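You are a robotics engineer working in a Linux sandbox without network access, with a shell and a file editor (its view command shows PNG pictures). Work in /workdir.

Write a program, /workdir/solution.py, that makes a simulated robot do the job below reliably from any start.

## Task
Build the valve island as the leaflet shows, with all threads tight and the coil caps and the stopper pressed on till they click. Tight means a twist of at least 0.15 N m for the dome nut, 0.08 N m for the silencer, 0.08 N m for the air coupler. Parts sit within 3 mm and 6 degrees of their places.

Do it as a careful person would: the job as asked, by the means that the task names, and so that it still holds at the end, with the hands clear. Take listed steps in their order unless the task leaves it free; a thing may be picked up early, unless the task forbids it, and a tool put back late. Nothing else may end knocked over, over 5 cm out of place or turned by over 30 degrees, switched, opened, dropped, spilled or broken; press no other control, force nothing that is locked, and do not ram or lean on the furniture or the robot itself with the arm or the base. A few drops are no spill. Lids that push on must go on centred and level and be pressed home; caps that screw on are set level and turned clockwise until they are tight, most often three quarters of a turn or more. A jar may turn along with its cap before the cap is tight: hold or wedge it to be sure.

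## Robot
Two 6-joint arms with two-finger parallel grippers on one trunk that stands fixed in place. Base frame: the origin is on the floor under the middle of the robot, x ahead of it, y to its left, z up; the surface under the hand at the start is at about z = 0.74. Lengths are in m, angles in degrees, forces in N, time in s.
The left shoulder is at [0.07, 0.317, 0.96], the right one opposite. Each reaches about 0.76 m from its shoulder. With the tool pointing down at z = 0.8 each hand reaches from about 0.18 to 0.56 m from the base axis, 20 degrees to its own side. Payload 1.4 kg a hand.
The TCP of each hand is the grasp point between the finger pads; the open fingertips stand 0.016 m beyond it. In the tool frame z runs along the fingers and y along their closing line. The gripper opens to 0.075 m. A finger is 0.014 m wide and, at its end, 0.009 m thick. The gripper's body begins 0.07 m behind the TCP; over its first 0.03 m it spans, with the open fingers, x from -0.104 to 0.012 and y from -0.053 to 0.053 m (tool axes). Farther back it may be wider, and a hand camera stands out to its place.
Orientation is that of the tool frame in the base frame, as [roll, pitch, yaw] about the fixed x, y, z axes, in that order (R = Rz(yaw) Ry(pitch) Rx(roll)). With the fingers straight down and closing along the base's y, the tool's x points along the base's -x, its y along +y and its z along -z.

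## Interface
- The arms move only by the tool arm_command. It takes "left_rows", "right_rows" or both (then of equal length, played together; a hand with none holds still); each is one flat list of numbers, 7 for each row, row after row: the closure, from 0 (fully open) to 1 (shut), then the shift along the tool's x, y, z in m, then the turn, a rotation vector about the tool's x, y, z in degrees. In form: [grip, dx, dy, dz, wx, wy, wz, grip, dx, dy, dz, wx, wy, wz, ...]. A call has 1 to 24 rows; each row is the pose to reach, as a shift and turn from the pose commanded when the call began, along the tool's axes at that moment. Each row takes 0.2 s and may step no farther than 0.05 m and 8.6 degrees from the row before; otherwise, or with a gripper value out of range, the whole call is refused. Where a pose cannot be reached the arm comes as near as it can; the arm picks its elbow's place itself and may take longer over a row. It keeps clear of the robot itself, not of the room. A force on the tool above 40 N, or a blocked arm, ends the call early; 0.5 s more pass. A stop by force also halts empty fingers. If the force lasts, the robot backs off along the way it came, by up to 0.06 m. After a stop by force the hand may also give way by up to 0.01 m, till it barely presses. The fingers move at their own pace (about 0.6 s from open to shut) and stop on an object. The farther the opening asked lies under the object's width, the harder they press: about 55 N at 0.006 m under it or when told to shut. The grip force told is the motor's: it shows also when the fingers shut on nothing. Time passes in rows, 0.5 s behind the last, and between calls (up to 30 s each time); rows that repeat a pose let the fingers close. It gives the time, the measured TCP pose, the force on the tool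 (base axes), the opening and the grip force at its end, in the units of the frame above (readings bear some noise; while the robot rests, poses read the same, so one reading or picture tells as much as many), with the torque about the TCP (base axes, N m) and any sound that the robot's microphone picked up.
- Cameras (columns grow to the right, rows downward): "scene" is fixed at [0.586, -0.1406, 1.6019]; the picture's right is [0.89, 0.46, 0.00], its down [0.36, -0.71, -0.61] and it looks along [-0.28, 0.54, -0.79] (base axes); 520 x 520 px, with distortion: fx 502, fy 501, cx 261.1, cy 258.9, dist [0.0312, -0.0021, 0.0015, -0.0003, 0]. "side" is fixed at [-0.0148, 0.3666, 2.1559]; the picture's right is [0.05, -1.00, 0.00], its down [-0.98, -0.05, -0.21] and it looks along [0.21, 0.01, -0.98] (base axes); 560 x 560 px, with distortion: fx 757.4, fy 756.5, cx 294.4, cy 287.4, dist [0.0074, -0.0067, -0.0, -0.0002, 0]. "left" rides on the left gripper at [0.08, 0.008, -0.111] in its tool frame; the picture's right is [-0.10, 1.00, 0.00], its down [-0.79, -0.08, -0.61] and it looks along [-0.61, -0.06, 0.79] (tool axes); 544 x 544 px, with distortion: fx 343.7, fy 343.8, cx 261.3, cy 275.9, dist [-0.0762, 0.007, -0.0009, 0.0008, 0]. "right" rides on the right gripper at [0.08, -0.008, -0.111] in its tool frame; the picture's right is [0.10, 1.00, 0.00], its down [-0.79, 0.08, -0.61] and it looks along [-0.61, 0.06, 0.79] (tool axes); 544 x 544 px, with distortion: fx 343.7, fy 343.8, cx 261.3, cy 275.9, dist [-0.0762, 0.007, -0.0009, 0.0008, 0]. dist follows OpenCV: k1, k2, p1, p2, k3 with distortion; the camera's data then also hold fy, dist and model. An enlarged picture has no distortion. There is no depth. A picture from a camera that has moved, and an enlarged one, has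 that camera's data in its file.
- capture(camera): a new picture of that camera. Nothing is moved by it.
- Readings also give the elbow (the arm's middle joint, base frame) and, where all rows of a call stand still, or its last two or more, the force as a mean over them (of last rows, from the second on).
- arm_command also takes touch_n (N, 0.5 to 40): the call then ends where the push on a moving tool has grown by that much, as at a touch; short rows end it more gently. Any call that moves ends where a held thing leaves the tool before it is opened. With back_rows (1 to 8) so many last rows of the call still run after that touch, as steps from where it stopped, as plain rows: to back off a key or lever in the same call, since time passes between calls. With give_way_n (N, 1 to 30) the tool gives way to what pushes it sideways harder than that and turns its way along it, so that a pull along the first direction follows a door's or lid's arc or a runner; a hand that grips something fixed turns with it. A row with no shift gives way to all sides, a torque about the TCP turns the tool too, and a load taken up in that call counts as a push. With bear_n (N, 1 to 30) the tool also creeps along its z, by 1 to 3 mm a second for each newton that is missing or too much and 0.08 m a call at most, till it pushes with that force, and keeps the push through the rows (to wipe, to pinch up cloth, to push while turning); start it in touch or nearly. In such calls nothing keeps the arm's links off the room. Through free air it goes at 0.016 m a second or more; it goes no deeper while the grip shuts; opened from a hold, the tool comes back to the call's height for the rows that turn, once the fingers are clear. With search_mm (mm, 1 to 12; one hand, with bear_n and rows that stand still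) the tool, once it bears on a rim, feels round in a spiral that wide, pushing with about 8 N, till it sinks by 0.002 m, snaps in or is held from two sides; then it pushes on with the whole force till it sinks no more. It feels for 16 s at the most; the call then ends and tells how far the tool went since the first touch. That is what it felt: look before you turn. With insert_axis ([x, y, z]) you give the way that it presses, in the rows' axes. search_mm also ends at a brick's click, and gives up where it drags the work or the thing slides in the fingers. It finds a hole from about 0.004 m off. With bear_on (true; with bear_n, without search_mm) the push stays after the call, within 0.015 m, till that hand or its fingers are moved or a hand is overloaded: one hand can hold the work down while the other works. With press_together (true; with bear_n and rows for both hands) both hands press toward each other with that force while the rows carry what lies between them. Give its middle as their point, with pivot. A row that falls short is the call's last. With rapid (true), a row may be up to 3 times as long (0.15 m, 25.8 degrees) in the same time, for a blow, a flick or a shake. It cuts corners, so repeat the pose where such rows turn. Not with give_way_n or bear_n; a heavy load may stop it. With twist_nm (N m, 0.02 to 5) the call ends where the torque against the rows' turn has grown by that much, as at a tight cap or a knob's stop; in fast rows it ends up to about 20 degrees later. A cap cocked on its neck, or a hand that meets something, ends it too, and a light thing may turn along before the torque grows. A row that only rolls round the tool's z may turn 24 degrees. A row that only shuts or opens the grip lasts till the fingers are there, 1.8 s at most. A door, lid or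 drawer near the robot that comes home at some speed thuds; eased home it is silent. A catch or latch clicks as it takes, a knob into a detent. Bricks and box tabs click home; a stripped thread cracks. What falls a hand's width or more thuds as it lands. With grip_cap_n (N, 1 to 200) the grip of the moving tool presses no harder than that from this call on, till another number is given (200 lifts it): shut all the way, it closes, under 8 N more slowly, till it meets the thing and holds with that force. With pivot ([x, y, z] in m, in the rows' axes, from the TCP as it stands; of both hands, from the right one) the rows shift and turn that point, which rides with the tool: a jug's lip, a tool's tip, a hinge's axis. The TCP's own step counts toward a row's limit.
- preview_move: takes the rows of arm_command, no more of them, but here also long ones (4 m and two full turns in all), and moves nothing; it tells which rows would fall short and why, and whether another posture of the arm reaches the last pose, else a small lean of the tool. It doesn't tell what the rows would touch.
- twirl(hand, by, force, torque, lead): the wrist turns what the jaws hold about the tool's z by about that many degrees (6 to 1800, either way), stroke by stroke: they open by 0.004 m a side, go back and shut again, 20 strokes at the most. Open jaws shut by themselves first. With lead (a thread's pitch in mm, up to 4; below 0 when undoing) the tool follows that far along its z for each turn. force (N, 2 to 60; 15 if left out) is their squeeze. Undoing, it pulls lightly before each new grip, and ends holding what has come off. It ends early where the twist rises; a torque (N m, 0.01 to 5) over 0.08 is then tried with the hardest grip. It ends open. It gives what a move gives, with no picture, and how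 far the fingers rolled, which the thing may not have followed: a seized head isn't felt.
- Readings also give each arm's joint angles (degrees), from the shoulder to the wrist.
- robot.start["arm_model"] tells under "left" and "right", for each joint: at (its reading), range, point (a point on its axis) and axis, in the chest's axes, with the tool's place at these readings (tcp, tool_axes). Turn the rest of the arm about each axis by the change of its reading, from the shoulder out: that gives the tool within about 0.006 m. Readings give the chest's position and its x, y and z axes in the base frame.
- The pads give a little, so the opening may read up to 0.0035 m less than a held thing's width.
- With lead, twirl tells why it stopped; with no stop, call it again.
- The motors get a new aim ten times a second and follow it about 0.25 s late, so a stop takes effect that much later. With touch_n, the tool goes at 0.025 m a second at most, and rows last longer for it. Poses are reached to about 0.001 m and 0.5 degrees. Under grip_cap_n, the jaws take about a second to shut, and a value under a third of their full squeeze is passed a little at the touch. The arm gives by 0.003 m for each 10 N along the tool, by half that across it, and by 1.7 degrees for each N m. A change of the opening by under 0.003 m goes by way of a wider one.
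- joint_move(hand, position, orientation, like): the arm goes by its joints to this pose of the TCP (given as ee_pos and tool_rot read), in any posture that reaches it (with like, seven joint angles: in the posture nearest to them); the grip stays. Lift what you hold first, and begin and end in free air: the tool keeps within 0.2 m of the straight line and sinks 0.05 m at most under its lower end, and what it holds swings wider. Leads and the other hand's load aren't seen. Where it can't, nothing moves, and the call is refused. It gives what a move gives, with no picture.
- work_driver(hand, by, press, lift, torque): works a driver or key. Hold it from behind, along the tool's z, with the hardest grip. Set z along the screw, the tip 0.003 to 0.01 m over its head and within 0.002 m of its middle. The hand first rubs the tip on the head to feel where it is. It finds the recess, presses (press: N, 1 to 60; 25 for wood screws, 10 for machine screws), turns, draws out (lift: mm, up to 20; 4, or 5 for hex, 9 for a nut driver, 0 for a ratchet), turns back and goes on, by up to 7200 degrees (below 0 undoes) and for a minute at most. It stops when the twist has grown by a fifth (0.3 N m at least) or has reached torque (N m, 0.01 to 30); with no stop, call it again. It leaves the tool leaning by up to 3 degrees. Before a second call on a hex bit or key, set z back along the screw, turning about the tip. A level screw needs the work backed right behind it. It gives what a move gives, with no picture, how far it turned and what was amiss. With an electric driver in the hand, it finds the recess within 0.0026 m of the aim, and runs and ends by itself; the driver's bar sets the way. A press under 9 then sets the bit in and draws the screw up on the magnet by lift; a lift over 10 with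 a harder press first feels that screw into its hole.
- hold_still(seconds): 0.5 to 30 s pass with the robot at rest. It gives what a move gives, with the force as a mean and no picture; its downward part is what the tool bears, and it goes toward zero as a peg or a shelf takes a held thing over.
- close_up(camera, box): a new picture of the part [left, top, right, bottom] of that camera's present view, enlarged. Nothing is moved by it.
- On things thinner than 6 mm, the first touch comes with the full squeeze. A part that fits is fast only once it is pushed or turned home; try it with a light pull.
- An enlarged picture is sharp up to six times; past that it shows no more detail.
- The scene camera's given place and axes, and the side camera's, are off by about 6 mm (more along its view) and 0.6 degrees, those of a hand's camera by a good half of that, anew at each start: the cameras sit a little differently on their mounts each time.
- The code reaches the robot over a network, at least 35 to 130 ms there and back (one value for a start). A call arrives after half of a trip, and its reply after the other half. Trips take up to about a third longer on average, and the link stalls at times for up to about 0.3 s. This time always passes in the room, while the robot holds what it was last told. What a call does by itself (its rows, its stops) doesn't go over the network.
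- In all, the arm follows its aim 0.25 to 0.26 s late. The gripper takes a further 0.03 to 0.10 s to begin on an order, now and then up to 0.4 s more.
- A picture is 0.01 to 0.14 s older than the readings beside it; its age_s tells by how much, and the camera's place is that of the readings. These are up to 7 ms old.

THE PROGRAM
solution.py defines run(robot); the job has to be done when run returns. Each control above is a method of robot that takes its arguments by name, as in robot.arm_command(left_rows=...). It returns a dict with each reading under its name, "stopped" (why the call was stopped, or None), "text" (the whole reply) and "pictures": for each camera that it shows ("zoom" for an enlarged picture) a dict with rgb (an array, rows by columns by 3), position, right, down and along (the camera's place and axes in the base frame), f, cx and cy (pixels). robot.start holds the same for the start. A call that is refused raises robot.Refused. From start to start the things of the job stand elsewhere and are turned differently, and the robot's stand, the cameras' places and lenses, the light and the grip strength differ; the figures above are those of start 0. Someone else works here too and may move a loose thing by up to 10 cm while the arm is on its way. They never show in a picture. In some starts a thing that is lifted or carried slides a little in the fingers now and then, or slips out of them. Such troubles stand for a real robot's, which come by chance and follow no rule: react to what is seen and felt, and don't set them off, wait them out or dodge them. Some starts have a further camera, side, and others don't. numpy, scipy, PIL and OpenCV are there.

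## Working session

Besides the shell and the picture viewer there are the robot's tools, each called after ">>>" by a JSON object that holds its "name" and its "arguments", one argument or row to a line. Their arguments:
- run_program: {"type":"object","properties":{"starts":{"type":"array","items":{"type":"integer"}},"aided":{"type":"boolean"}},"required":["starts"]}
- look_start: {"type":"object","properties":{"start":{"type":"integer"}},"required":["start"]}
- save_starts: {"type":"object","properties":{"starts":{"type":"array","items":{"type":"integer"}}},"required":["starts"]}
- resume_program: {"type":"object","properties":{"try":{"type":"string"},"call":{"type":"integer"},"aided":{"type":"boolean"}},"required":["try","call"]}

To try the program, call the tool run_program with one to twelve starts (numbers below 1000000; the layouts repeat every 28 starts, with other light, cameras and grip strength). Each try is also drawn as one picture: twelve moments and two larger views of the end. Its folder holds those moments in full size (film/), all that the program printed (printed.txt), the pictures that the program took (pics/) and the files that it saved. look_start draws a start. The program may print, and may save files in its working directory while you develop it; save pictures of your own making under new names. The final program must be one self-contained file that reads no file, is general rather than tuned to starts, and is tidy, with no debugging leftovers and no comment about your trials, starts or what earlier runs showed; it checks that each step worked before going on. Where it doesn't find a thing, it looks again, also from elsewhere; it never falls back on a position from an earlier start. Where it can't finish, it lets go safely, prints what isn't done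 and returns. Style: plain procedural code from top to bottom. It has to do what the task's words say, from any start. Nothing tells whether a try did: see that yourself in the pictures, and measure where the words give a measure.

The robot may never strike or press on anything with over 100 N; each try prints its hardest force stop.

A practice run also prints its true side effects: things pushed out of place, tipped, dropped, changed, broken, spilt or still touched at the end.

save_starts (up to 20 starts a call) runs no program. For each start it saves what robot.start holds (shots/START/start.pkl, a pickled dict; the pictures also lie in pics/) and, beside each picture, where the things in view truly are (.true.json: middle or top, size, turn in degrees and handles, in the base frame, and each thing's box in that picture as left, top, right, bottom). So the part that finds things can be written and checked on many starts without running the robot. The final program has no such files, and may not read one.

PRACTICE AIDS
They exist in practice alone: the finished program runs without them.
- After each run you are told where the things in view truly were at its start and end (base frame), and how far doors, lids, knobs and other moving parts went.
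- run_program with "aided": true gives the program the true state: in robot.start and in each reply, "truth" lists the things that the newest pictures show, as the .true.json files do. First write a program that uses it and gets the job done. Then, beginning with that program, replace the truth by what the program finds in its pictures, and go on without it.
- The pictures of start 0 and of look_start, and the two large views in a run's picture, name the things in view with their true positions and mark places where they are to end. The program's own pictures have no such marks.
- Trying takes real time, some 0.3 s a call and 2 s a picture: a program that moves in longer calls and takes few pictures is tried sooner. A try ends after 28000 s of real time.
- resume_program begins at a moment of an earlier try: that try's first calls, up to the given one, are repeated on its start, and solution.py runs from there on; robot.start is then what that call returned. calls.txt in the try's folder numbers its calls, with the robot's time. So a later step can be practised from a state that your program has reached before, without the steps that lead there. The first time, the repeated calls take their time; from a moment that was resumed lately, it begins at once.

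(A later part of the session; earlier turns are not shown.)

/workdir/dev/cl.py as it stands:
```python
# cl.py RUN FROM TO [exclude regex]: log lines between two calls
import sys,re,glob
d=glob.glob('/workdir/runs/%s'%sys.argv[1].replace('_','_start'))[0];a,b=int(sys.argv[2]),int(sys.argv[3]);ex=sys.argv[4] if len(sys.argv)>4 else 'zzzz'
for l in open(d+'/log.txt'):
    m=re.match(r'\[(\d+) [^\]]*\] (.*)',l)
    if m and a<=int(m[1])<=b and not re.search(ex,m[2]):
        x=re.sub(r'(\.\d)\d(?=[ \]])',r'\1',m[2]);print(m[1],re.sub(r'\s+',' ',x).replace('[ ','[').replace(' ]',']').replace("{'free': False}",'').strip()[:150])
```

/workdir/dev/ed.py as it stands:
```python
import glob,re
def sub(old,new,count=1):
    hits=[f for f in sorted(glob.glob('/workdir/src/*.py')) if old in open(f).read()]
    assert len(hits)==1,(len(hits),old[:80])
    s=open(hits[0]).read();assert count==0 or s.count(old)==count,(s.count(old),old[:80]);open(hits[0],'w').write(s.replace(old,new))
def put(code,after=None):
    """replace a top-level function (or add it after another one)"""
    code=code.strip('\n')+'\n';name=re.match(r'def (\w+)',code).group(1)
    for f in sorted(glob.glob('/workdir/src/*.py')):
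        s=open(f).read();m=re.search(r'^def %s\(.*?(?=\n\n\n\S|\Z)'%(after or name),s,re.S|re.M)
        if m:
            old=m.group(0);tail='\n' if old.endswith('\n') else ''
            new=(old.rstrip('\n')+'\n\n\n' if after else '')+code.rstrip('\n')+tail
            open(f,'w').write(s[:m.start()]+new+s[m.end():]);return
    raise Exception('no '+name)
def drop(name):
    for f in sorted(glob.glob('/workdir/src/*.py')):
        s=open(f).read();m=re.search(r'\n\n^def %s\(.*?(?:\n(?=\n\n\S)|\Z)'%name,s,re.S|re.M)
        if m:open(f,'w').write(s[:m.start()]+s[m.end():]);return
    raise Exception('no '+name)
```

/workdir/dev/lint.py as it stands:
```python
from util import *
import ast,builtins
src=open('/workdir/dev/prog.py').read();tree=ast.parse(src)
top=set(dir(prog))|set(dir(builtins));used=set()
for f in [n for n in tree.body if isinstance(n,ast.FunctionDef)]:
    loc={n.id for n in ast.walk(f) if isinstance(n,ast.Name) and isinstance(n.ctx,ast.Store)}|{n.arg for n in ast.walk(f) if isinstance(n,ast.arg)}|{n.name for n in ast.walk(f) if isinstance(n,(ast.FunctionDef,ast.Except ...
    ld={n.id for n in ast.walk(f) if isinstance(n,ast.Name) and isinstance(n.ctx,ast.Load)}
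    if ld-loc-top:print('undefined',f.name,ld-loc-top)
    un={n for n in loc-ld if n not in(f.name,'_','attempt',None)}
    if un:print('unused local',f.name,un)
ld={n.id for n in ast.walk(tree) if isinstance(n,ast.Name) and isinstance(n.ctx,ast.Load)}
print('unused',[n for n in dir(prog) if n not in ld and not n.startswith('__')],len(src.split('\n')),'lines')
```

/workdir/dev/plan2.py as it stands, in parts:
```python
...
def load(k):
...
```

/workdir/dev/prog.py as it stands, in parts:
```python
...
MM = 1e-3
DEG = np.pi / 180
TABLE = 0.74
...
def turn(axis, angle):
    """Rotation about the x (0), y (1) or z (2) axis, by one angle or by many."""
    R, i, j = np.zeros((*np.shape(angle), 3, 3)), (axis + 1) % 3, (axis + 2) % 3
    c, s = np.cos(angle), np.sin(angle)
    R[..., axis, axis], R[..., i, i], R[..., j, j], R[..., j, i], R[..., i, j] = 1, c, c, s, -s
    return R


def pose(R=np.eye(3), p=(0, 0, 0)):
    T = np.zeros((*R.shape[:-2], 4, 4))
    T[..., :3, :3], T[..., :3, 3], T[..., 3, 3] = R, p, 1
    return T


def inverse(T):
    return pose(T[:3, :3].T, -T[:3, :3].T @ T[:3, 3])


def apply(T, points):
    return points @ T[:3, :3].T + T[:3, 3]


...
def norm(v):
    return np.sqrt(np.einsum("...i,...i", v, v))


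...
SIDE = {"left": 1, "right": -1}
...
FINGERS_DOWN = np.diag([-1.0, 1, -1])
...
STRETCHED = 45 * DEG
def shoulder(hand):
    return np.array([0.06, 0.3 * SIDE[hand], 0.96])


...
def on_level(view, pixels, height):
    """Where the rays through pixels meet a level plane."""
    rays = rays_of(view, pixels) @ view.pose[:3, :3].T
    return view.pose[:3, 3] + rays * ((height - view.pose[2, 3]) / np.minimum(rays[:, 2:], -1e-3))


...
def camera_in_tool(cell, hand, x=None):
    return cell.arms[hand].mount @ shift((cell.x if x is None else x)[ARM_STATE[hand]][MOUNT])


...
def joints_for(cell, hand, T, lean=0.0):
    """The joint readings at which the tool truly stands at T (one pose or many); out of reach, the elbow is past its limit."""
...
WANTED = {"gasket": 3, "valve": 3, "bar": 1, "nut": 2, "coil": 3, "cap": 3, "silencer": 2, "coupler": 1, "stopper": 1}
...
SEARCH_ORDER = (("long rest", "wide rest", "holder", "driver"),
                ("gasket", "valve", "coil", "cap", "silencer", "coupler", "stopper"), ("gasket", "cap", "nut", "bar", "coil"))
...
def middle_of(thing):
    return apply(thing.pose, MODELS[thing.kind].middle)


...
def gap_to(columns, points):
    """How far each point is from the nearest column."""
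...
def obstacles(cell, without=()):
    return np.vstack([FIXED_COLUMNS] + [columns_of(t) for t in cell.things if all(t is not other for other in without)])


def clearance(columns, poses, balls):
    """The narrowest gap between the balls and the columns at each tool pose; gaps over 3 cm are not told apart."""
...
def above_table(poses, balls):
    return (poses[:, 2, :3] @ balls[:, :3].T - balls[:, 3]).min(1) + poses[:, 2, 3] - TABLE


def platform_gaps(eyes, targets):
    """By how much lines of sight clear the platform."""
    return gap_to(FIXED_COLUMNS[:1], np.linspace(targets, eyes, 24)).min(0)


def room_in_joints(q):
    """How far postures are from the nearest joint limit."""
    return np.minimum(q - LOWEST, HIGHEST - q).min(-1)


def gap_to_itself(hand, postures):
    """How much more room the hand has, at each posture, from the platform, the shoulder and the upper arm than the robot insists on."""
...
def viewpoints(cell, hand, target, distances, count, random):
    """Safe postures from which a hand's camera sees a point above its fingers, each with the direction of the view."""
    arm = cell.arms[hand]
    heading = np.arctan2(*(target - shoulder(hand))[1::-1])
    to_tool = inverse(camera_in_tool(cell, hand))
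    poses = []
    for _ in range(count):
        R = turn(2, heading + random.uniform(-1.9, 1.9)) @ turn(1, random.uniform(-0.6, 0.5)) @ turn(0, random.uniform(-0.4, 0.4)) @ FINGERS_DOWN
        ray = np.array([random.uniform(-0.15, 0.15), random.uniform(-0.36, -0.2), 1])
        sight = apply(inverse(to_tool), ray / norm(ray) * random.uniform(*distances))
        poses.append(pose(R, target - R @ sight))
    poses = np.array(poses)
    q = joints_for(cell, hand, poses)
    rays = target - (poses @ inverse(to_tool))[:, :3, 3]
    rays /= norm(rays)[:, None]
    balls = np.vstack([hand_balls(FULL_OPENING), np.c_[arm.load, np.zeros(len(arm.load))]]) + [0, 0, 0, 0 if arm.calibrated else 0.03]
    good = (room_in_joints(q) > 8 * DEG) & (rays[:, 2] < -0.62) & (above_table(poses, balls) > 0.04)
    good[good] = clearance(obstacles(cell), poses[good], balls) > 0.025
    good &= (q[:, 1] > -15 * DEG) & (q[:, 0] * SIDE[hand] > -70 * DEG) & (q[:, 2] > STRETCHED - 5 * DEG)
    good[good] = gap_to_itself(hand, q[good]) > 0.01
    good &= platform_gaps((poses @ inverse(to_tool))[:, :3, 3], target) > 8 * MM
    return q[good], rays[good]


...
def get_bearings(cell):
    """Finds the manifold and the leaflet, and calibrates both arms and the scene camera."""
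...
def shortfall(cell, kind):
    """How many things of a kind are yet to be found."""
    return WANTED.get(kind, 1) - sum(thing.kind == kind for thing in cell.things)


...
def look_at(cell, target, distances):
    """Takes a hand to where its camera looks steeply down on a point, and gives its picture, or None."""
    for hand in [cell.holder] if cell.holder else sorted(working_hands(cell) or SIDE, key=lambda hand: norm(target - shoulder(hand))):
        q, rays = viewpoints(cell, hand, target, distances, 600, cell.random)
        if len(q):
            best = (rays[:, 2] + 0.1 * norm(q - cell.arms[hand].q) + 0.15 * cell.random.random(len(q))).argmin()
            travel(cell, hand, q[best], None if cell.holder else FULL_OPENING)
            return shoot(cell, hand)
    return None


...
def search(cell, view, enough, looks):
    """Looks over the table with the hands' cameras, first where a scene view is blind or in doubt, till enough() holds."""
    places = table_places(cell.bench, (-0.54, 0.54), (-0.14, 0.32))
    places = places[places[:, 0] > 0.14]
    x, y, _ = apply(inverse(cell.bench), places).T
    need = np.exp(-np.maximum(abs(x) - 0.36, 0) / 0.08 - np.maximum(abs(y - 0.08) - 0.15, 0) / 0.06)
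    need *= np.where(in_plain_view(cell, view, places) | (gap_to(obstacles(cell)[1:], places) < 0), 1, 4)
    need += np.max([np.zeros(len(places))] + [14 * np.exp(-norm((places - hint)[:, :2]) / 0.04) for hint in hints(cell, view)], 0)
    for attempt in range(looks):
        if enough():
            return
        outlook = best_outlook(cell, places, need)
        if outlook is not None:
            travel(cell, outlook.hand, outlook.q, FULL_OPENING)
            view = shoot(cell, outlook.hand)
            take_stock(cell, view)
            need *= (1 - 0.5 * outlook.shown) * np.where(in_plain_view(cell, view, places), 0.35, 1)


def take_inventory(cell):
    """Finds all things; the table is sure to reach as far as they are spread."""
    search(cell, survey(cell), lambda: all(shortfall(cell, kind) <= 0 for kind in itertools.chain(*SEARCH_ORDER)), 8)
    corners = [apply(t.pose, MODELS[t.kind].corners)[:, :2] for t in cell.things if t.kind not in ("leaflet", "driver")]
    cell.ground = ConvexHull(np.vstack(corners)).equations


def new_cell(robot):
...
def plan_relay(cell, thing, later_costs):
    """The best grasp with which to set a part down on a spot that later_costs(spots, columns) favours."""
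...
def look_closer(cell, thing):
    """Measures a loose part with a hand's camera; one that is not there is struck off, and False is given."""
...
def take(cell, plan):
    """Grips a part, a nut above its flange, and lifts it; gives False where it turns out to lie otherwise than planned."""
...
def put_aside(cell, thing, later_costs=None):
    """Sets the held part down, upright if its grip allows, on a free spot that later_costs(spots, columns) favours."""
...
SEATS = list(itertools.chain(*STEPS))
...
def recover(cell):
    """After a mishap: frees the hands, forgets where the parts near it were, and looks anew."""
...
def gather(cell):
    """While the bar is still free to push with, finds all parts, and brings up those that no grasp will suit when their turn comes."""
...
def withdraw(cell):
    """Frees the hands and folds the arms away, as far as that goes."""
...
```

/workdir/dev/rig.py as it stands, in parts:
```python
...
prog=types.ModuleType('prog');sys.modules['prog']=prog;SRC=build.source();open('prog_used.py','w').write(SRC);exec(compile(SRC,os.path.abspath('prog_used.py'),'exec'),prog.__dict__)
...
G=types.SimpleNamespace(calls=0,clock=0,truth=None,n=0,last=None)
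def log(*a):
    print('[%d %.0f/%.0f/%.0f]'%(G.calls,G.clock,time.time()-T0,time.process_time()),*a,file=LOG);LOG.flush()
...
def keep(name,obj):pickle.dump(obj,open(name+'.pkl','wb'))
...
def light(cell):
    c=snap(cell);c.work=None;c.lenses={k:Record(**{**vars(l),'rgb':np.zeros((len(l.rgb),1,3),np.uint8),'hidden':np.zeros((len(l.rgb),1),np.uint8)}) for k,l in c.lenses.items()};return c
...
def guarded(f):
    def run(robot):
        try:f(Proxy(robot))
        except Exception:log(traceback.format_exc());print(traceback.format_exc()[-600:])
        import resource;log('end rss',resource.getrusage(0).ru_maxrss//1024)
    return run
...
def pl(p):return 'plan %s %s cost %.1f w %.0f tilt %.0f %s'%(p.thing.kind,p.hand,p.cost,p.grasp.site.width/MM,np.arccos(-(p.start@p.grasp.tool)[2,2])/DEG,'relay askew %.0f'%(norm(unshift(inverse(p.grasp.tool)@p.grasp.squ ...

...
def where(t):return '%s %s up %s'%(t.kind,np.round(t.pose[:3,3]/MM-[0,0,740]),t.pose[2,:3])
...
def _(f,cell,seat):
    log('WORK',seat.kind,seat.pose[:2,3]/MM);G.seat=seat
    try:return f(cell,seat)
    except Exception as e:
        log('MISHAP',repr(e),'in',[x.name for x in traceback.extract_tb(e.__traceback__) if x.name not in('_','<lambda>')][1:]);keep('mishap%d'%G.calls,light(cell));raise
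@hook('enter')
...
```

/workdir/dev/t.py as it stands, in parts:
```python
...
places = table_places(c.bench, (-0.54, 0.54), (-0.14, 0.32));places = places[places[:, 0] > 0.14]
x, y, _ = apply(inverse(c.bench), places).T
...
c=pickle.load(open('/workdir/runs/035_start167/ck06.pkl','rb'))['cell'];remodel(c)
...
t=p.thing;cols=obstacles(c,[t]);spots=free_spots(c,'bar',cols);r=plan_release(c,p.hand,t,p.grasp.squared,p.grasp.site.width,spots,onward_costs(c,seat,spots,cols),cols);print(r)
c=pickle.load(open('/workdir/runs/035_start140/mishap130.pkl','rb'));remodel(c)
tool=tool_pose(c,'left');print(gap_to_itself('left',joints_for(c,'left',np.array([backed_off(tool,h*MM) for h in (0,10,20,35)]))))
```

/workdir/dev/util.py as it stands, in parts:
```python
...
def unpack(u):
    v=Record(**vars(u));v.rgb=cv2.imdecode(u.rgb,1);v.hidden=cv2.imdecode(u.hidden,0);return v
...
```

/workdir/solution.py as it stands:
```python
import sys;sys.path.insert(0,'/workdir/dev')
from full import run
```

View /workdir/dev/top.png

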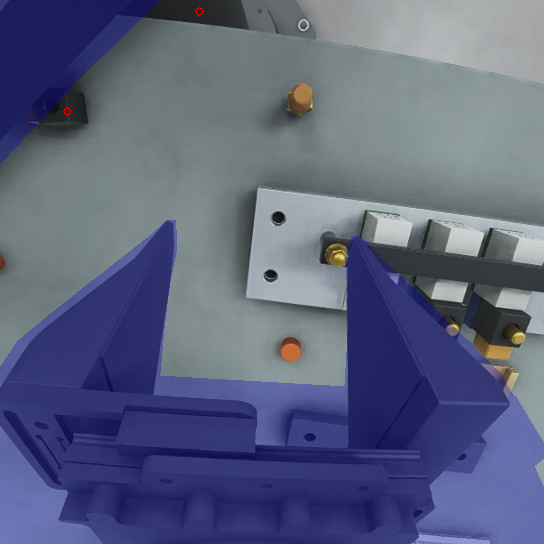

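```bash
cd /workdir/dev; cat > e.py <<'E'
from ed import *
sub('''    to_tool = inverse(camera_in_tool(cell, hand))
    poses = []
    for _ in range(count):
        R = turn(2, heading + random.uniform(-1.9, 1.9)) @ turn(1, random.uniform(-0.6, 0.5)) @ turn(0, random.uniform(-0.4, 0.4)) @ FINGERS_DOWN
        ray = np.array([random.uniform(-0.15, 0.15), random.uniform(-0.36, -0.2), 1])
        sight = apply(inverse(to_tool), ray / norm(ray) * random.uniform(*distances))
        poses.append(pose(R, target - R @ sight))
    poses = np.array(poses)
    q = joints_for(cell, hand, poses)
    rays = target - (poses @ inverse(to_tool))[:, :3, 3]
    rays /= norm(rays)[:, None]
''','''    yaw, pitch, roll, right, down, distance = random.uniform([-1.9, -0.6, -0.4, -0.15, -0.36, distances[0]],
                                                             [1.9, 0.5, 0.4, 0.15, -0.2, distances[1]], (count, 6)).T
    R, sights = turn(2, heading + yaw) @ turn(1, pitch) @ turn(0, roll) @ FINGERS_DOWN, np.c_[right, down, np.ones(count)]
    sights = apply(camera_in_tool(cell, hand), sights * (distance / norm(sights))[:, None])
    poses = pose(R, target - (R @ sights[..., None])[..., 0])
    q, eyes = joints_for(cell, hand, poses), (poses @ camera_in_tool(cell, hand))[:, :3, 3]
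    rays = (target - eyes) / distance[:, None]
''')
sub('''    good = (room_in_joints(q) > 8 * DEG) & (rays[:, 2] < -0.62) & (above_table(poses, balls) > 0.04)
    good[good] = clearance(obstacles(cell), poses[good], balls) > 0.025
    good &= (q[:, 1] > -15 * DEG) & (q[:, 0] * SIDE[hand] > -70 * DEG) & (q[:, 2] > STRETCHED - 5 * DEG)
    good[good] = gap_to_itself(hand, q[good]) > 0.01
    good &= platform_gaps((poses @ inverse(to_tool))[:, :3, 3], target) > 8 * MM
''','''    good = (room_in_joints(q) > 8 * DEG) & (rays[:, 2] < -0.62) & (above_table(poses, balls) > 0.04)
    good &= (q[:, 1] > -15 * DEG) & (q[:, 0] * SIDE[hand] > -70 * DEG) & (q[:, 2] > STRETCHED - 5 * DEG) & (platform_gaps(eyes, target) > 8 * MM)
    good[good] = clearance(obstacles(cell), poses[good], balls) > 0.025
    good[good] = gap_to_itself(hand, q[good]) > 0.01
''')
sub('''            best = (rays[:, 2] + 0.1 * norm(q - cell.arms[hand].q) + 0.15 * cell.random.random(len(q))).argmin()
''','''            hidden = np.interp(platform_gaps(target - rays * distances[0], target), [0, 0.04], [0.8, 0])
            best = (rays[:, 2] + hidden + 0.1 * norm(q - cell.arms[hand].q) + 0.15 * cell.random.random(len(q))).argmin()
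''')
sub('''(gap_to(obstacles(cell)[1:], places) < 0), 1, 4)''','''(gap_to(obstacles(cell)[1:], places) < 0), 1, np.interp(places[:, 0], [0.17, 0.22], [7, 4]))''')
sub('''for kind in itertools.chain(*SEARCH_ORDER)), 8)''','''for kind in itertools.chain(*SEARCH_ORDER)), 10)''')
E
python e.py && python lint.py; cd ..; sed -i 's/, 1, 4)/, 1, np.interp(places[:, 0], [0.17, 0.22], [7, 4]))/; s/mishap130/near121/' dev/t.py; cat >> dev/t.py <<'E'
d=pickle.load(open('/workdir/runs/035_start146/stock73.pkl','rb'));v=unpack(d['view']);c=d['cell']
print(apply(inverse(c.bench),on_level(v,np.array([[120.,15],[544,85]]),TABLE)))
E
OMP_NUM_THREADS=1 python dev/t.py | grep -v "^ \|namespace"
cat > dev/hardtest.py <<'E'
from rig import *
def awkward(cell,t):
    m=middle_of(t)
    return (m[0]<.19 and abs(m[1])<.46) or (t.kind=='bar' and t.pose[2,2]<.7) or min(norm((m-shoulder(h))[:2]) for h in SIDE)>.62
def main(robot):
    cell=prog.new_cell(robot)
    try:
        prog.get_bearings(cell);prog.take_inventory(cell);prog.gather(cell)
    except (RuntimeError,robot.Refused) as e:print('gave up',e)
    upset=False;cell.tried=[];skip=[]
    for k in range(10):
        try:
            if upset:prog.recover(cell)
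            upset=False
            ts=[t for t in cell.things if t.kind in WANTED and awkward(cell,t) and t.kind not in skip]
            if not ts:break
            t=ts[0];seat=next(s for s in SEATS if s.kind==t.kind);onward=functools.partial(prog.onward_costs,cell,seat)
            log('WORK hard',where(t));p=prog.plan_relay(cell,t,onward)
            if p.cost==np.inf:log('no plan');skip.append(t.kind);continue
            log(pl(p),where(t))
            if prog.take(cell,p):prog.put_aside(cell,t,onward);prog.look_closer(cell,t)
        except (RuntimeError,robot.Refused) as e:
            log('MISHAP',repr(e),'in',[x.name for x in traceback.extract_tb(e.__traceback__) if x.name not in('_','<lambda>')][1:]);upset=True;keep('mishap%d'%G.calls,light(cell))
    prog.withdraw(cell);print('left:',[where(t) for t in cell.things if t.kind in WANTED and awkward(cell,t)],{k:prog.shortfall(cell,k) for k in WANTED if prog.shortfall(cell,k)})
run=guarded(main)
E
printf "import sys;sys.path.insert(0,'/workdir/dev')\nfrom hardtest import run\n" > solution.py
```

```text
unused ['run'] 3206 lines
5.925372074234295 1203
left [495.  55.] gain 332 coil 0.00 0.27s
left [ 373. -130.] gain 300 coil 0.00 0.25s
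left [ 206. -238.] gain 296 coil 0.00 0.37s
left [688.  43.] gain 205 coil 0.00 0.37s
left [253. -37.] gain 155 coil 0.00 0.39s
right [ 356. -320.] gain 99 coil 0.00 0.29s
left [602. 235.] gain 105 coil 0.00 0.28s
left [ 162. -151.] gain 103 coil 0.87 0.25s
right [ 560. -139.] gain 85 coil 0.00 0.19s
left [753. 191.] gain 39 coil 0.00 0.29s
bar>L15(t20 a0)
[0.08 0.08 0.08 0.08]
[[ 0.25 -0.15  0.  ]
```

>>> {"name": "run_program", "arguments": {
  "starts": [140,142,146,41,167,143]
}}

```text
start 140: the program ran to its end; ended at 540 s after 200 calls; force stops 0; side effects: none; picture: runs/036_start140/film.png
truly, at the start (base frame, m): valve manifold middle [0.27, 0.422, 0.776], turned -91.0 degrees; valve gasket middle [0.175, 0.49, 0.741], turned 51.0 degrees; air valve middle [0.455, 0.534, 0.764], turned 159.0 degrees; solenoid coil middle [0.199, 0.153, 0.753], turned 94.0 degrees; valve gasket middle [0.187, 0.718, 0.741], turned -87.0 degrees; air valve middle [0.412, 0.711, 0.764], turned -5.0 degrees; solenoid coil middle [0.229, -0.02, 0.753], turned 179.0 degrees; valve gasket middle [0.447, 0.442, 0.757], turned -69.0 degrees; air valve middle [0.168, 0.634, 0.764], turned -135.0 degrees; solenoid coil middle [0.314, 0.01, 0.753], turned -123.0 degrees; clamp bar middle [0.373, 0.415, 0.758], turned -91.0 degrees; coil cap middle [0.435, 0.236, 0.747], turned -56.0 degrees; coil cap middle [0.305, 0.073, 0.747], turned 100.0 degrees; coil cap middle [0.335, 0.122, 0.747], turned -54.0 degrees; dome nut middle [0.387, 0.211, 0.746], turned 150.0 degrees; dome nut middle [0.165, 0.326, 0.746], turned -38.0 degrees
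truly, at the end (base frame, m): valve manifold middle [0.27, 0.422, 0.776], turned -91.0 degrees; valve gasket middle [0.175, 0.49, 0.741], turned 51.0 degrees; air valve middle [0.455, 0.534, 0.764], turned 159.0 degrees; solenoid coil middle [0.199, 0.153, 0.753], turned 94.0 degrees; valve gasket middle [0.187, 0.718, 0.741], turned -87.0 degrees; air valve middle [0.412, 0.711, 0.764], turned -5.0 degrees; solenoid coil middle [0.229, -0.02, 0.753], turned 179.0 degrees; valve gasket middle [0.447, 0.442, 0.757], turned -69.0 degrees; air valve middle [0.168, 0.634, 0.764], turned -135.0 degrees; solenoid coil middle [0.314, 0.01, 0.753], turned -123.0 degrees; clamp bar middle [0.282, 0.12, 0.744], turned -121.0 degrees; coil cap middle [0.435, 0.236, 0.747], turned -56.0 degrees; coil cap middle [0.305, 0.073, 0.747], turned 100.0 degrees; coil cap middle [0.335, 0.122, 0.747], turned -54.0 degrees; dome nut middle [0.387, 0.211, 0.746], turned 150.0 degrees; dome nut middle [0.355, 0.51, 0.746], turned 15.0 degrees
left: [] {}

start 142: the program ran to its end; ended at 502 s after 182 calls; force stops 0; side effects: none; picture: runs/036_start142/film.png
truly, at the start (base frame, m): valve manifold middle [0.249, 0.293, 0.776], turned -92.0 degrees; valve gasket middle [0.267, 0.54, 0.747], turned -85.0 degrees; air valve middle [0.301, 0.686, 0.764], turned -64.0 degrees; solenoid coil middle [0.242, 0.089, 0.753], turned 2.0 degrees; valve gasket middle [0.504, 0.646, 0.741], turned 41.0 degrees; air valve middle [0.483, 0.429, 0.764], turned 120.0 degrees; solenoid coil middle [0.234, 0.01, 0.753], turned 82.0 degrees; valve gasket middle [0.164, 0.339, 0.741], turned 173.0 degrees; air valve middle [0.36, 0.44, 0.764], turned 115.0 degrees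; solenoid coil middle [0.178, 0.085, 0.753], turned -35.0 degrees; clamp bar middle [0.389, 0.15, 0.744], turned 104.0 degrees; coil cap middle [0.268, -0.067, 0.747], turned 4.0 degrees; coil cap middle [0.387, 0.087, 0.747], turned -32.0 degrees; coil cap middle [0.213, -0.068, 0.747], turned 132.0 degrees; dome nut middle [0.444, 0.151, 0.746], turned 160.0 degrees; dome nut middle [0.52, 0.264, 0.746], turned 19.0 degrees
truly, at the end (base frame, m): valve manifold middle [0.248, 0.304, 0.776], turned -92.0 degrees; valve gasket middle [0.267, 0.54, 0.747], turned -85.0 degrees; air valve middle [0.301, 0.686, 0.764], turned -64.0 degrees; solenoid coil middle [0.24, 0.071, 0.753], turned 0.0 degrees; valve gasket middle [0.504, 0.646, 0.741], turned 41.0 degrees; air valve middle [0.483, 0.429, 0.764], turned 120.0 degrees; solenoid coil middle [0.234, 0.01, 0.753], turned 82.0 degrees; valve gasket middle [0.178, 0.468, 0.741], turned 101.0 degrees; air valve middle [0.36, 0.44, 0.764], turned 115.0 degrees; solenoid coil middle [0.314, 0.077, 0.753], turned 180.0 degrees; clamp bar middle [0.36, 0.62, 0.744], turned -179.0 degrees; coil cap middle [0.268, -0.067, 0.747], turned 4.0 degrees; coil cap middle [0.379, 0.086, 0.747], turned -30.0 degrees; coil cap middle [0.213, -0.068, 0.747], turned 132.0 degrees; dome nut middle [0.444, 0.151, 0.746], turned 160.0 degrees; dome nut middle [0.52, 0.264, 0.746], turned 19.0 degrees
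left: [] {}

start 146: the program ran to its end; ended at 455 s after 184 calls; force stops 0; side effects: none; picture: runs/036_start146/film.png
truly, at the start (base frame, m): valve manifold middle [0.412, 0.027, 0.776], turned -133.0 degrees; valve gasket middle [0.709, 0.2, 0.741], turned 37.0 degrees; air valve middle [0.75, 0.128, 0.764], turned 148.0 degrees; solenoid coil middle [0.154, -0.128, 0.753], turned 145.0 degrees; valve gasket middle [0.577, 0.299, 0.741], turned 142.0 degrees; air valve middle [0.639, 0.083, 0.764], turned -95.0 degrees; solenoid coil middle [0.203, -0.066, 0.753], turned -61.0 degrees; valve gasket middle [0.577, 0.134, 0.741], turned -132.0 degrees; air valve middle [0.696, -0.017, 0.764], turned 152.0 degrees; solenoid coil middle [0.314, 0.061, 0.753], turned 157.0 degrees; clamp bar middle [0.404, -0.176, 0.744], turned 40.0 degrees; coil cap middle [0.3, -0.211, 0.747], turned 158.0 degrees; coil cap middle [0.197, -0.273, 0.747], turned -145.0 degrees; coil cap middle [0.417, -0.104, 0.747], turned -63.0 degrees; dome nut middle [0.364, 0.122, 0.746], turned 156.0 degrees; dome nut middle [0.279, -0.093, 0.746], turned -136.0 degrees
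truly, at the end (base frame, m): valve manifold middle [0.412, 0.027, 0.776], turned -133.0 degrees; valve gasket middle [0.34, -0.152, 0.741], turned 30.0 degrees; air valve middle [0.412, 0.135, 0.764], turned 150.0 degrees; solenoid coil middle [0.251, -0.157, 0.753], turned 179.0 degrees; valve gasket middle [0.577, 0.299, 0.741], turned 142.0 degrees; air valve middle [0.639, 0.083, 0.764], turned -95.0 degrees; solenoid coil middle [0.203, -0.066, 0.753], turned -61.0 degrees; valve gasket middle [0.577, 0.134, 0.741], turned -132.0 degrees; air valve middle [0.503, 0.182, 0.764], turned -149.0 degrees; solenoid coil middle [0.314, 0.061, 0.753], turned 157.0 degrees; clamp bar middle [0.404, -0.176, 0.744], turned 40.0 degrees; coil cap middle [0.301, -0.211, 0.747], turned 158.0 degrees; coil cap middle [0.197, -0.273, 0.747], turned -145.0 degrees; coil cap middle [0.417, -0.104, 0.747], turned -63.0 degrees; dome nut middle [0.364, 0.122, 0.746], turned 156.0 degrees; dome nut middle [0.279, -0.093, 0.746], turned -136.0 degrees
gathering: the coil is not in the fingers as it was
left: ['stopper [732.  58.   8.] up [ 0.  1. -0.]'] {}

start 41: the program ran to its end; ended at 623 s after 277 calls; force stops 0; side effects: none; picture: runs/036_start41/film.png
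truly, at the start (base frame, m): valve manifold middle [0.411, -0.053, 0.776], turned -51.0 degrees; valve gasket middle [0.224, 0.107, 0.741], turned -148.0 degrees; air valve middle [0.612, 0.226, 0.764], turned -59.0 degrees; solenoid coil middle [0.713, -0.116, 0.753], turned 24.0 degrees; valve gasket middle [0.358, 0.212, 0.741], turned 36.0 degrees; air valve middle [0.359, 0.358, 0.764], turned -23.0 degrees; solenoid coil middle [0.7, 0.139, 0.753], turned 31.0 degrees; valve gasket middle [0.155, 0.26, 0.741], turned -59.0 degrees; air valve middle [0.424, 0.169, 0.764], turned -52.0 degrees; solenoid coil middle [0.598, -0.075, 0.753], turned -137.0 degrees; clamp bar middle [0.551, 0.077, 0.751], turned -49.0 degrees; coil cap middle [0.65, -0.221, 0.747], turned -46.0 degrees; coil cap middle [0.465, 0.019, 0.747], turned 108.0 degrees; coil cap middle [0.598, -0.248, 0.747], turned -96.0 degrees; dome nut middle [0.687, -0.164, 0.746], turned 97.0 degrees; dome nut middle [0.718, -0.282, 0.746], turned -86.0 degrees
truly, at the end (base frame, m): valve manifold middle [0.411, -0.053, 0.776], turned -51.0 degrees; valve gasket middle [0.224, 0.107, 0.741], turned -148.0 degrees; air valve middle [0.612, 0.226, 0.764], turned -59.0 degrees; solenoid coil middle [0.558, -0.184, 0.753], turned -60.0 degrees; valve gasket middle [0.358, 0.212, 0.741], turned 36.0 degrees; air valve middle [0.359, 0.358, 0.764], turned -23.0 degrees; solenoid coil middle [0.434, 0.292, 0.753], turned 59.0 degrees; valve gasket middle [0.155, 0.26, 0.741], turned -59.0 degrees; air valve middle [0.424, 0.169, 0.764], turned -52.0 degrees; solenoid coil middle [0.598, -0.075, 0.753], turned -137.0 degrees; clamp bar middle [0.551, 0.077, 0.751], turned -49.0 degrees; coil cap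 middle [0.65, -0.221, 0.747], turned -46.0 degrees; coil cap middle [0.465, 0.019, 0.747], turned 108.0 degrees; coil cap middle [0.598, -0.248, 0.747], turned -96.0 degrees; dome nut middle [0.329, 0.108, 0.746], turned 120.0 degrees; dome nut middle [0.286, 0.071, 0.746], turned 0.0 degrees
left: ['gasket [153. 261.  -0.] up [-0.  0.  1.]'] {}

start 167: the program ran to its end; ended at 193 s after 89 calls; force stops 0; side effects: none; picture: runs/036_start167/film.png
truly, at the start (base frame, m): valve manifold middle [0.355, 0.4, 0.776], turned -90.0 degrees; valve gasket middle [0.44, 0.758, 0.741], turned -45.0 degrees; air valve middle [0.276, 0.616, 0.764], turned -47.0 degrees; solenoid coil middle [0.276, 0.22, 0.753], turned 77.0 degrees; valve gasket middle [0.528, 0.571, 0.741], turned 85.0 degrees; air valve middle [0.314, 0.82, 0.764], turned 42.0 degrees; solenoid coil middle [0.476, 0.024, 0.753], turned 86.0 degrees; valve gasket middle [0.606, 0.688, 0.741], turned -167.0 degrees; air valve middle [0.464, 0.524, 0.764], turned -90.0 degrees; solenoid coil middle [0.267, 0.069, 0.753], turned -169.0 degrees; clamp bar middle [0.406, 0.69, 0.753], turned 180.0 degrees; coil cap middle [0.368, 0.09, 0.747], turned 22.0 degrees; coil cap middle [0.263, 0.173, 0.747], turned 10.0 degrees; coil cap middle [0.444, 0.314, 0.747], turned -2.0 degrees; dome nut middle [0.419, 0.641, 0.746], turned -54.0 degrees; dome nut middle [0.456, 0.199, 0.746], turned 134.0 degrees
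truly, at the end (base frame, m): valve manifold middle [0.355, 0.4, 0.776], turned -90.0 degrees; valve gasket middle [0.44, 0.758, 0.741], turned -45.0 degrees; air valve middle [0.276, 0.616, 0.764], turned -47.0 degrees; solenoid coil middle [0.276, 0.22, 0.753], turned 77.0 degrees; valve gasket middle [0.528, 0.571, 0.741], turned 85.0 degrees; air valve middle [0.314, 0.82, 0.764], turned 42.0 degrees; solenoid coil middle [0.476, 0.024, 0.753], turned 86.0 degrees; valve gasket middle [0.457, 0.116, 0.741], turned 91.0 degrees; air valve middle [0.464, 0.524, 0.764], turned -90.0 degrees; solenoid coil middle [0.267, 0.069, 0.753], turned -169.0 degrees; clamp bar middle [0.33, 0.123, 0.744], turned 92.0 degrees; coil cap middle [0.368, 0.09, 0.747], turned 22.0 degrees; coil cap middle [0.263, 0.173, 0.747], turned 10.0 degrees; coil cap middle [0.444, 0.314, 0.747], turned -2.0 degrees; dome nut middle [0.419, 0.641, 0.746], turned -54.0 degrees; dome nut middle [0.456, 0.199, 0.746], turned 134.0 degrees
left: [] {}

start 143: the program ran to its end; ended at 227 s after 115 calls; force stops 0; side effects: none; picture: runs/036_start143/film.png
truly, at the start (base frame, m): valve manifold middle [0.408, -0.215, 0.776], turned -87.0 degrees; valve gasket middle [0.529, 0.102, 0.741], turned 167.0 degrees; air valve middle [0.644, -0.005, 0.764], turned -13.0 degrees; solenoid coil middle [0.678, -0.467, 0.753], turned -142.0 degrees; valve gasket middle [0.443, 0.244, 0.741], turned 92.0 degrees; air valve middle [0.505, -0.014, 0.764], turned -134.0 degrees; solenoid coil middle [0.552, -0.299, 0.753], turned 178.0 degrees; valve gasket middle [0.329, -0.207, 0.741], turned 5.0 degrees; air valve middle [0.608, 0.105, 0.764], turned -151.0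 degrees; solenoid coil middle [0.493, -0.42, 0.753], turned 122.0 degrees; clamp bar middle [0.673, -0.171, 0.744], turned 100.0 degrees; coil cap middle [0.675, -0.351, 0.747], turned 144.0 degrees; coil cap middle [0.402, -0.613, 0.747], turned -177.0 degrees; coil cap middle [0.379, -0.395, 0.747], turned 96.0 degrees; dome nut middle [0.32, -0.374, 0.746], turned 60.0 degrees; dome nut middle [0.374, -0.049, 0.746], turned 59.0 degrees
truly, at the end (base frame, m): valve manifold middle [0.408, -0.215, 0.776], turned -87.0 degrees; valve gasket middle [0.529, 0.102, 0.741], turned 167.0 degrees; air valve middle [0.472, 0.169, 0.764], turned -60.0 degrees; solenoid coil middle [0.486, -0.527, 0.753], turned -120.0 degrees; valve gasket middle [0.443, 0.244, 0.741], turned 92.0 degrees; air valve middle [0.505, -0.014, 0.764], turned -134.0 degrees; solenoid coil middle [0.552, -0.299, 0.753], turned 178.0 degrees; valve gasket middle [0.329, -0.207, 0.741], turned 5.0 degrees; air valve middle [0.608, 0.105, 0.764], turned -151.0 degrees; solenoid coil middle [0.493, -0.42, 0.753], turned 122.0 degrees; clamp bar middle [0.671, -0.175, 0.744], turned 98.0 degrees; coil cap middle [0.675, -0.351, 0.747], turned 144.0 degrees; coil cap middle [0.402, -0.613, 0.747], turned -177.0 degrees; coil cap middle [0.379, -0.395, 0.747], turned 96.0 degrees; dome nut middle [0.32, -0.374, 0.746], turned 60.0 degrees; dome nut middle [0.374, -0.049, 0.746], turned 59.0 degrees
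left: ['bar [ 671. -177.   -0.] up [ 0. -0.  1.]'] {}
```

```bash
cd /workdir; python dev/sm.py 036 | cut -c1-600; python dev/cl.py 036_41 0 300 'measure [0-9]+ (work|fingers)|drive|seat off|STOCK' | grep -i -A9 -E "(hard|near|push) gasket" | cut -c1-140 | head -70; echo;  python dev/cl.py 036_143 0 300 'measure [0-9]+ (work|fingers)|drive|seat off|STOCK' | grep -A5 "hard bar" | cut -c1-140 | head -40
```

```text
036_start140 t=539/800/257  open156 | hard s s s r11 !184 the nut is not in the fingers as it was<take> 187  thud !187 stopped in row 14 (left hand): the held thing <arrive,travel> !187 stopped in row 14 (left hand): the held thing <arrive,travel> s
036_start142 t=502/731/218  open97 | hard s s s r14 r16
036_start143 t=226/362/79  open92 | hard r11 r9 r24 !102 the fingers missed the bar<take> s
036_start146 t=455/674/175  open96 | hard !72 the coil is not in the fingers as it was<put_aside,lower_onto> s s r10 !108 stopped in row 7 (left hand): the held thing l<arrive,travel> s r12 r18 r13
036_start167 t=193/297/69  open52 | hard r13 r15 r16
036_start41 t=623/806/183  open211 | hard r15 !91 the fingers missed the gasket<take> s r8 r11 !134 the fingers are held up on their way down<take> s r10 r11 r17 !192 the fingers missed the gasket<take> s r12 r21 !233 the fingers missed the gasket<take> s r23 !253 the fingers missed the gasket<take> s r25 !274 the fingers missed the gasket<take>
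84 WORK hard gasket [155. 259. -0.] up [-0. 0. 1.]
84 plan gasket left cost 15.1 w 24 tilt 33 relay askew 0 gasket [155. 259. -0.] up [-0. 0. 1.]
84 take gasket left gcost 6.8
86 measure 19 gasket OK q 0.8 sup 37 strain 1.2 moved [4.1 0.2 -0.4] [-0.0 -0.0 0.1]
89 measure 20 gasket OK q 0.8 sup 29 strain 0.2 moved [0.2 0.3 0.2] [0.0 -0.0 -0.1]
91 shut gasket from 35.8 to 0.1 (24.0) site in tool [0.7 -1.6 19.9]
91 MISHAP RuntimeError('the fingers missed the gasket') in ['take', 'shut_on']
91 RECOVER
103 WORK hard coil [716. -121. -0.] up [0. 0. 1.]
103 plan coil right cost 8.4 w 36 tilt 52 relay askew 0 coil [716. -121. -0.] up [0. 0. 1.]
--
185 WORK hard gasket [155. 259. -0.] up [-0. -0. 1.]
185 plan gasket left cost 17.3 w 24 tilt 33 relay askew 0 gasket [155. 259. -0.] up [-0. -0. 1.]
185 take gasket left gcost 9.0
187 measure 40 gasket OK q 0.8 sup 36 strain 1.1 moved [4.2 0.1 -0.1] [0.0 -0.0 0.2]
190 measure 41 gasket OK q 0.8 sup 37 strain 0.9 moved [0.6 0.3 0.0] [0.0 -0.0 -0.2]
192 shut gasket from 35.8 to 0.2 (24.0) site in tool [1.5 -0.7 20.3]
192 MISHAP RuntimeError('the fingers missed the gasket') in ['take', 'shut_on']
192 RECOVER
204 WORK hard coil [704. 134. -0.] up [0. -0. 1.]
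204 plan coil left cost 12.3 w 22 tilt 52 relay askew 8 coil [704. 134. -0.] up [0. -0. 1.]
--
224 WORK hard gasket [155. 259. -0.] up [-0. -0. 1.]
224 plan gasket left cost 20.8 w 24 tilt 33 relay askew 0 gasket [155. 259. -0.] up [-0. -0. 1.]
224 take gasket left gcost 12.0
226 measure 47 gasket OK q 0.8 sup 38 strain 0.9 moved [3.7 -0.3 -0.1] [-0. -0.0 0.1]
229 measure 48 gasket OK q 0.8 sup 39 strain 0.3 moved [0.3 0.3 0.1] [0.0 -0.0 -0.1]
233 shut gasket from 36.8 to 0.0 (24.0) site in tool [-1.8 -0.3 21.4]
233 MISHAP RuntimeError('the fingers missed the gasket') in ['take', 'shut_on']
233 RECOVER
245 WORK hard gasket [155. 259. -0.] up [-0. -0. 1.]
245 plan gasket left cost 23.0 w 24 tilt 33 relay askew 0 gasket [155. 259. -0.] up [-0. -0. 1.]
245 take gasket left gcost 14.3
247 measure 49 gasket OK q 0.8 sup 37 strain 0.8 moved [3.6 0.6 -0.0] [0.0 -0.0 -0.0]
249 measure 50 gasket OK q 0.8 sup 47 strain 0.6 moved [0.1 -0.3 0.0] [-0.0 0.0 0.0]
253 shut gasket from 38.9 to 1.2 (24.0) site in tool [-1.7 -0.4 18.8]
253 MISHAP RuntimeError('the fingers missed the gasket') in ['take', 'shut_on']
253 RECOVER
265 WORK hard gasket [156. 259. -0.] up [-0. 0. 1.]
265 plan gasket left cost 24.6 w 24 tilt 30 relay askew 0 gasket [156. 259. -0.] up [-0. 0. 1.]
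265 take gasket left gcost 16.0
267 measure 51 gasket OK q 0.8 sup 34 strain 0.7 moved [3.4 1.1 0.0] [0.0 -0.0 -0.3]
270 measure 52 gasket OK q 0.8 sup 35 strain 5.0 moved [0.3 -1.4 -0.2] [-0.1 0.0 0.2]
274 shut gasket from 35.8 to 0.3 (24.0) site in tool [0.4 -0.0 20.9]
274 MISHAP RuntimeError('the fingers missed the gasket') in ['take', 'shut_on']
277 end rss 438

92 WORK hard bar [672. -173. -0.] up [0. -0. 1.]
92 plan bar right cost 24.5 w 16 tilt 47 relay askew 40 bar [672. -173. -0.] up [0. -0. 1.]
92 take bar right gcost 19.3
96 measure 29 bar OK q 0.6 sup 190 strain 4.2 moved [8.9 -2.5 0.5] [-0.3 -0.0 -0.9]
98 measure 30 bar OK q 0.7 sup 205 strain 1.4 moved [1.5 -1.6 -1.1] [-0.3 -0.0 0.3]
100 measure 31 bar OK q 0.6 sup 162 strain 1.4 moved [-0.1 -1.0 -0.1] [-0.2 -0.1 0.2]
--
115 WORK hard bar [671. -177. -0.] up [0. -0. 1.]
115 no plan
115 end rss 438
```

```bash
cd /workdir; python dev/cl.py 036_41 84 91 | cut -c1-150; python dev/cl.py 036_41 226 233 | cut -c1-150;python dev/cl.py 036_41 247 253 | cut -c1-150; awk '/^90 |^91 |^23[23] /{p=1} /^92 |^234 /{p=0} p' runs/036_start41/texts.txt | grep -E "^[0-9]|left_(ee_pos|tool_rot|joint|ft|mom)|heard|stopped|reach" | cut -c1-120; cd runs/036_start41/m; python - <<'E'
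import cv2,glob,numpy as np
ims=[cv2.resize(cv2.imread(glob.glob('%03d_*.jpg'%n)[0]),(330,330)) for n in (19,20,52)]
cv2.imwrite('/workdir/dev/top.png',np.hstack(ims))
E
```

```text
84 STOCK 11 left gone [] new [] missing {}
84 OPENED
84 WORK hard gasket [155. 259. -0.] up [-0. 0. 1.]
84 plan gasket left cost 15.1 w 24 tilt 33 relay askew 0 gasket [155. 259. -0.] up [-0. 0. 1.]
84 take gasket left gcost 6.8
85 drive left 11 err [1.0 -1.2 1.0] dq [-0.1 0.1 -0.3 0.4 -0.3 -0.1] F [-0.2 -1. 0.6] Mz -0.0 w 35.8 z 45.7 T
86 measure 19 gasket OK q 0.8 sup 37 strain 1.2 moved [4.1 0.2 -0.4] [-0.0 -0.0 0.1]
87 drive left 7 err [2.0 -1.9 0.7] dq [-0.5 0.0 -0.4 0.3 -0.2 0.5] F [-1. -0.3 0.4] Mz 0.0 w 35.8 z 47.2 T
88 drive left 7 err [0.5 0.8 0.9] dq [0.2 -0.3 0.0 0.0 -0.0 -0.3] F [0.7 -0.8 0.5] Mz 0.0 w 35.8 z 26.2 T
89 measure 20 gasket OK q 0.8 sup 29 strain 0.2 moved [0.2 0.3 0.2] [0.0 -0.0 -0.1]
90 drive left 5 err [2.4 2.7 6.0] dq [0.1 -1.0 -0.8 2.1 0.6 -0.0] F [3.9 3. 10.6] Mz -0.0 w 35.8 z 18.9
91 shut gasket from 35.8 to 0.1 (24.0) site in tool [0.7 -1.6 19.9]
91 MISHAP RuntimeError('the fingers missed the gasket') in ['take', 'shut_on']
91 RECOVER
226 measure 47 gasket OK q 0.8 sup 38 strain 0.9 moved [3.7 -0.3 -0.1] [-0. -0.0 0.1]
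227 drive left 7 err [0.1 -1.8 1.3] dq [-0.5 -0.2 -0.0 0.2 -0.1 0.2] F [-0.3 -0.7 -0.9] Mz 0.0 w 36.5 z 45.8 T
228 drive left 6 err [-2.7 -0.1 -0.2] dq [0.1 -0.1 0.6 -0.3 -0.0 -0.2] F [-0.8 -0.2 1.4] Mz 0.0 w 36.5 z 25.1 T
229 measure 48 gasket OK q 0.8 sup 39 strain 0.3 moved [0.3 0.3 0.1] [0.0 -0.0 -0.1]
230 drive left 5 err [4.8 3.2 6.3] dq [0.3 -1.1 -1.1 2.3 0.5 -0.0] F [3.6 0.4 9.7] Mz -0.1 w 36.5 z 19.1
231 drive left 3 err [9.0 1.3 3.5] dq [-0.1 -0.0 -2.1 1.9 -0.1 -0.1] F [0.2 0.1 -1.3] Mz 0.0 w 36.5 z 27.1 T
232 drive left 6 err [3.0 2.0 6.7] dq [0.3 -1.3 -0.6 2.0 0.3 0.0] F [1.5 3.3 5.8] Mz -0.0 w 36.8 z 19.5
233 shut gasket from 36.8 to 0.0 (24.0) site in tool [-1.8 -0.3 21.4]
233 MISHAP RuntimeError('the fingers missed the gasket') in ['take', 'shut_on']
233 RECOVER
247 measure 49 gasket OK q 0.8 sup 37 strain 0.8 moved [3.6 0.6 -0.0] [0.0 -0.0 -0.0]
248 drive left 6 err [-1.7 -2.5 -0.9] dq [-0.5 0.3 0.2 -0.3 -0.2 0.7] F [-0.1 0.3 0.6] Mz 0.0 w 38.9 z 24.7 T
249 measure 50 gasket OK q 0.8 sup 47 strain 0.6 moved [0.1 -0.3 0.0] [-0.0 0.0 0.0]
250 drive left 5 err [5.7 0.9 6.0] dq [-0.5 -1.1 -1.2 2.1 0.3 0.4] F [3. 2.5 8.6] Mz -0.1 w 38.9 z 19.1
251 drive left 3 err [6.4 0.3 4.8] dq [-0.2 -0.4 -1.5 1.9 -0.0 0.3] F [0.1 -0.3 -1.7] Mz 0.0 w 38.9 z 28.6 T
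252 drive left 6 err [5.1 1.8 6.2] dq [0.0 -1.4 -0.8 1.8 0.2 -0.1] F [2. 1.8 7.4] Mz -0.0 w 38.9 z 19.3
253 shut gasket from 38.9 to 1.2 (24.0) site in tool [-1.7 -0.4 18.8]
253 MISHAP RuntimeError('the fingers missed the gasket') in ['take', 'shut_on']
253 RECOVER
90 arm_command {'left_rows': 5} 
left_ee_pos: [0.1787, 0.2775, 0.7598]
left_tool_rot: [179.8, -32.8, -146.6]
left_ft_force: [3.9, 3.0, 10.6]
left_moment: [0.33, -0.2, -0.08]
left_joint angles: [-11.6, 36.0, 0.0, 136.0, 39.0, 78.6, 18.5]
91 arm_command {'left_rows': 1, 'grip_cap_n': 20.0} 
left_ee_pos: [0.1771, 0.2758, 0.7614]
left_tool_rot: [180.0, -33.5, -146.4]
left_ft_force: [2.6, 2.2, 9.2]
left_moment: [0.28, -0.26, -0.03]
left_joint angles: [-11.5, 36.4, 0.0, 136.1, 39.1, 78.2, 18.5]
232 arm_command {'left_rows': 6} 
left_ee_pos: [0.1781, 0.2743, 0.7591]
left_tool_rot: [-179.8, -33.0, -146.4]
left_ft_force: [1.5, 3.3, 5.8]
left_moment: [0.24, -0.07, -0.07]
left_joint angles: [-11.5, 35.8, 0.0, 136.7, 38.5, 77.9, 18.8]
233 arm_command {'left_rows': 1, 'grip_cap_n': 20.0} 
left_ee_pos: [0.1739, 0.2721, 0.7608]
left_tool_rot: [179.9, -33.9, -146.0]
left_ft_force: [2.3, 3.6, 6.8]
left_moment: [0.18, -0.24, 0.02]
left_joint angles: [-11.4, 36.3, 0.0, 136.9, 38.7, 77.7, 19.0]
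```

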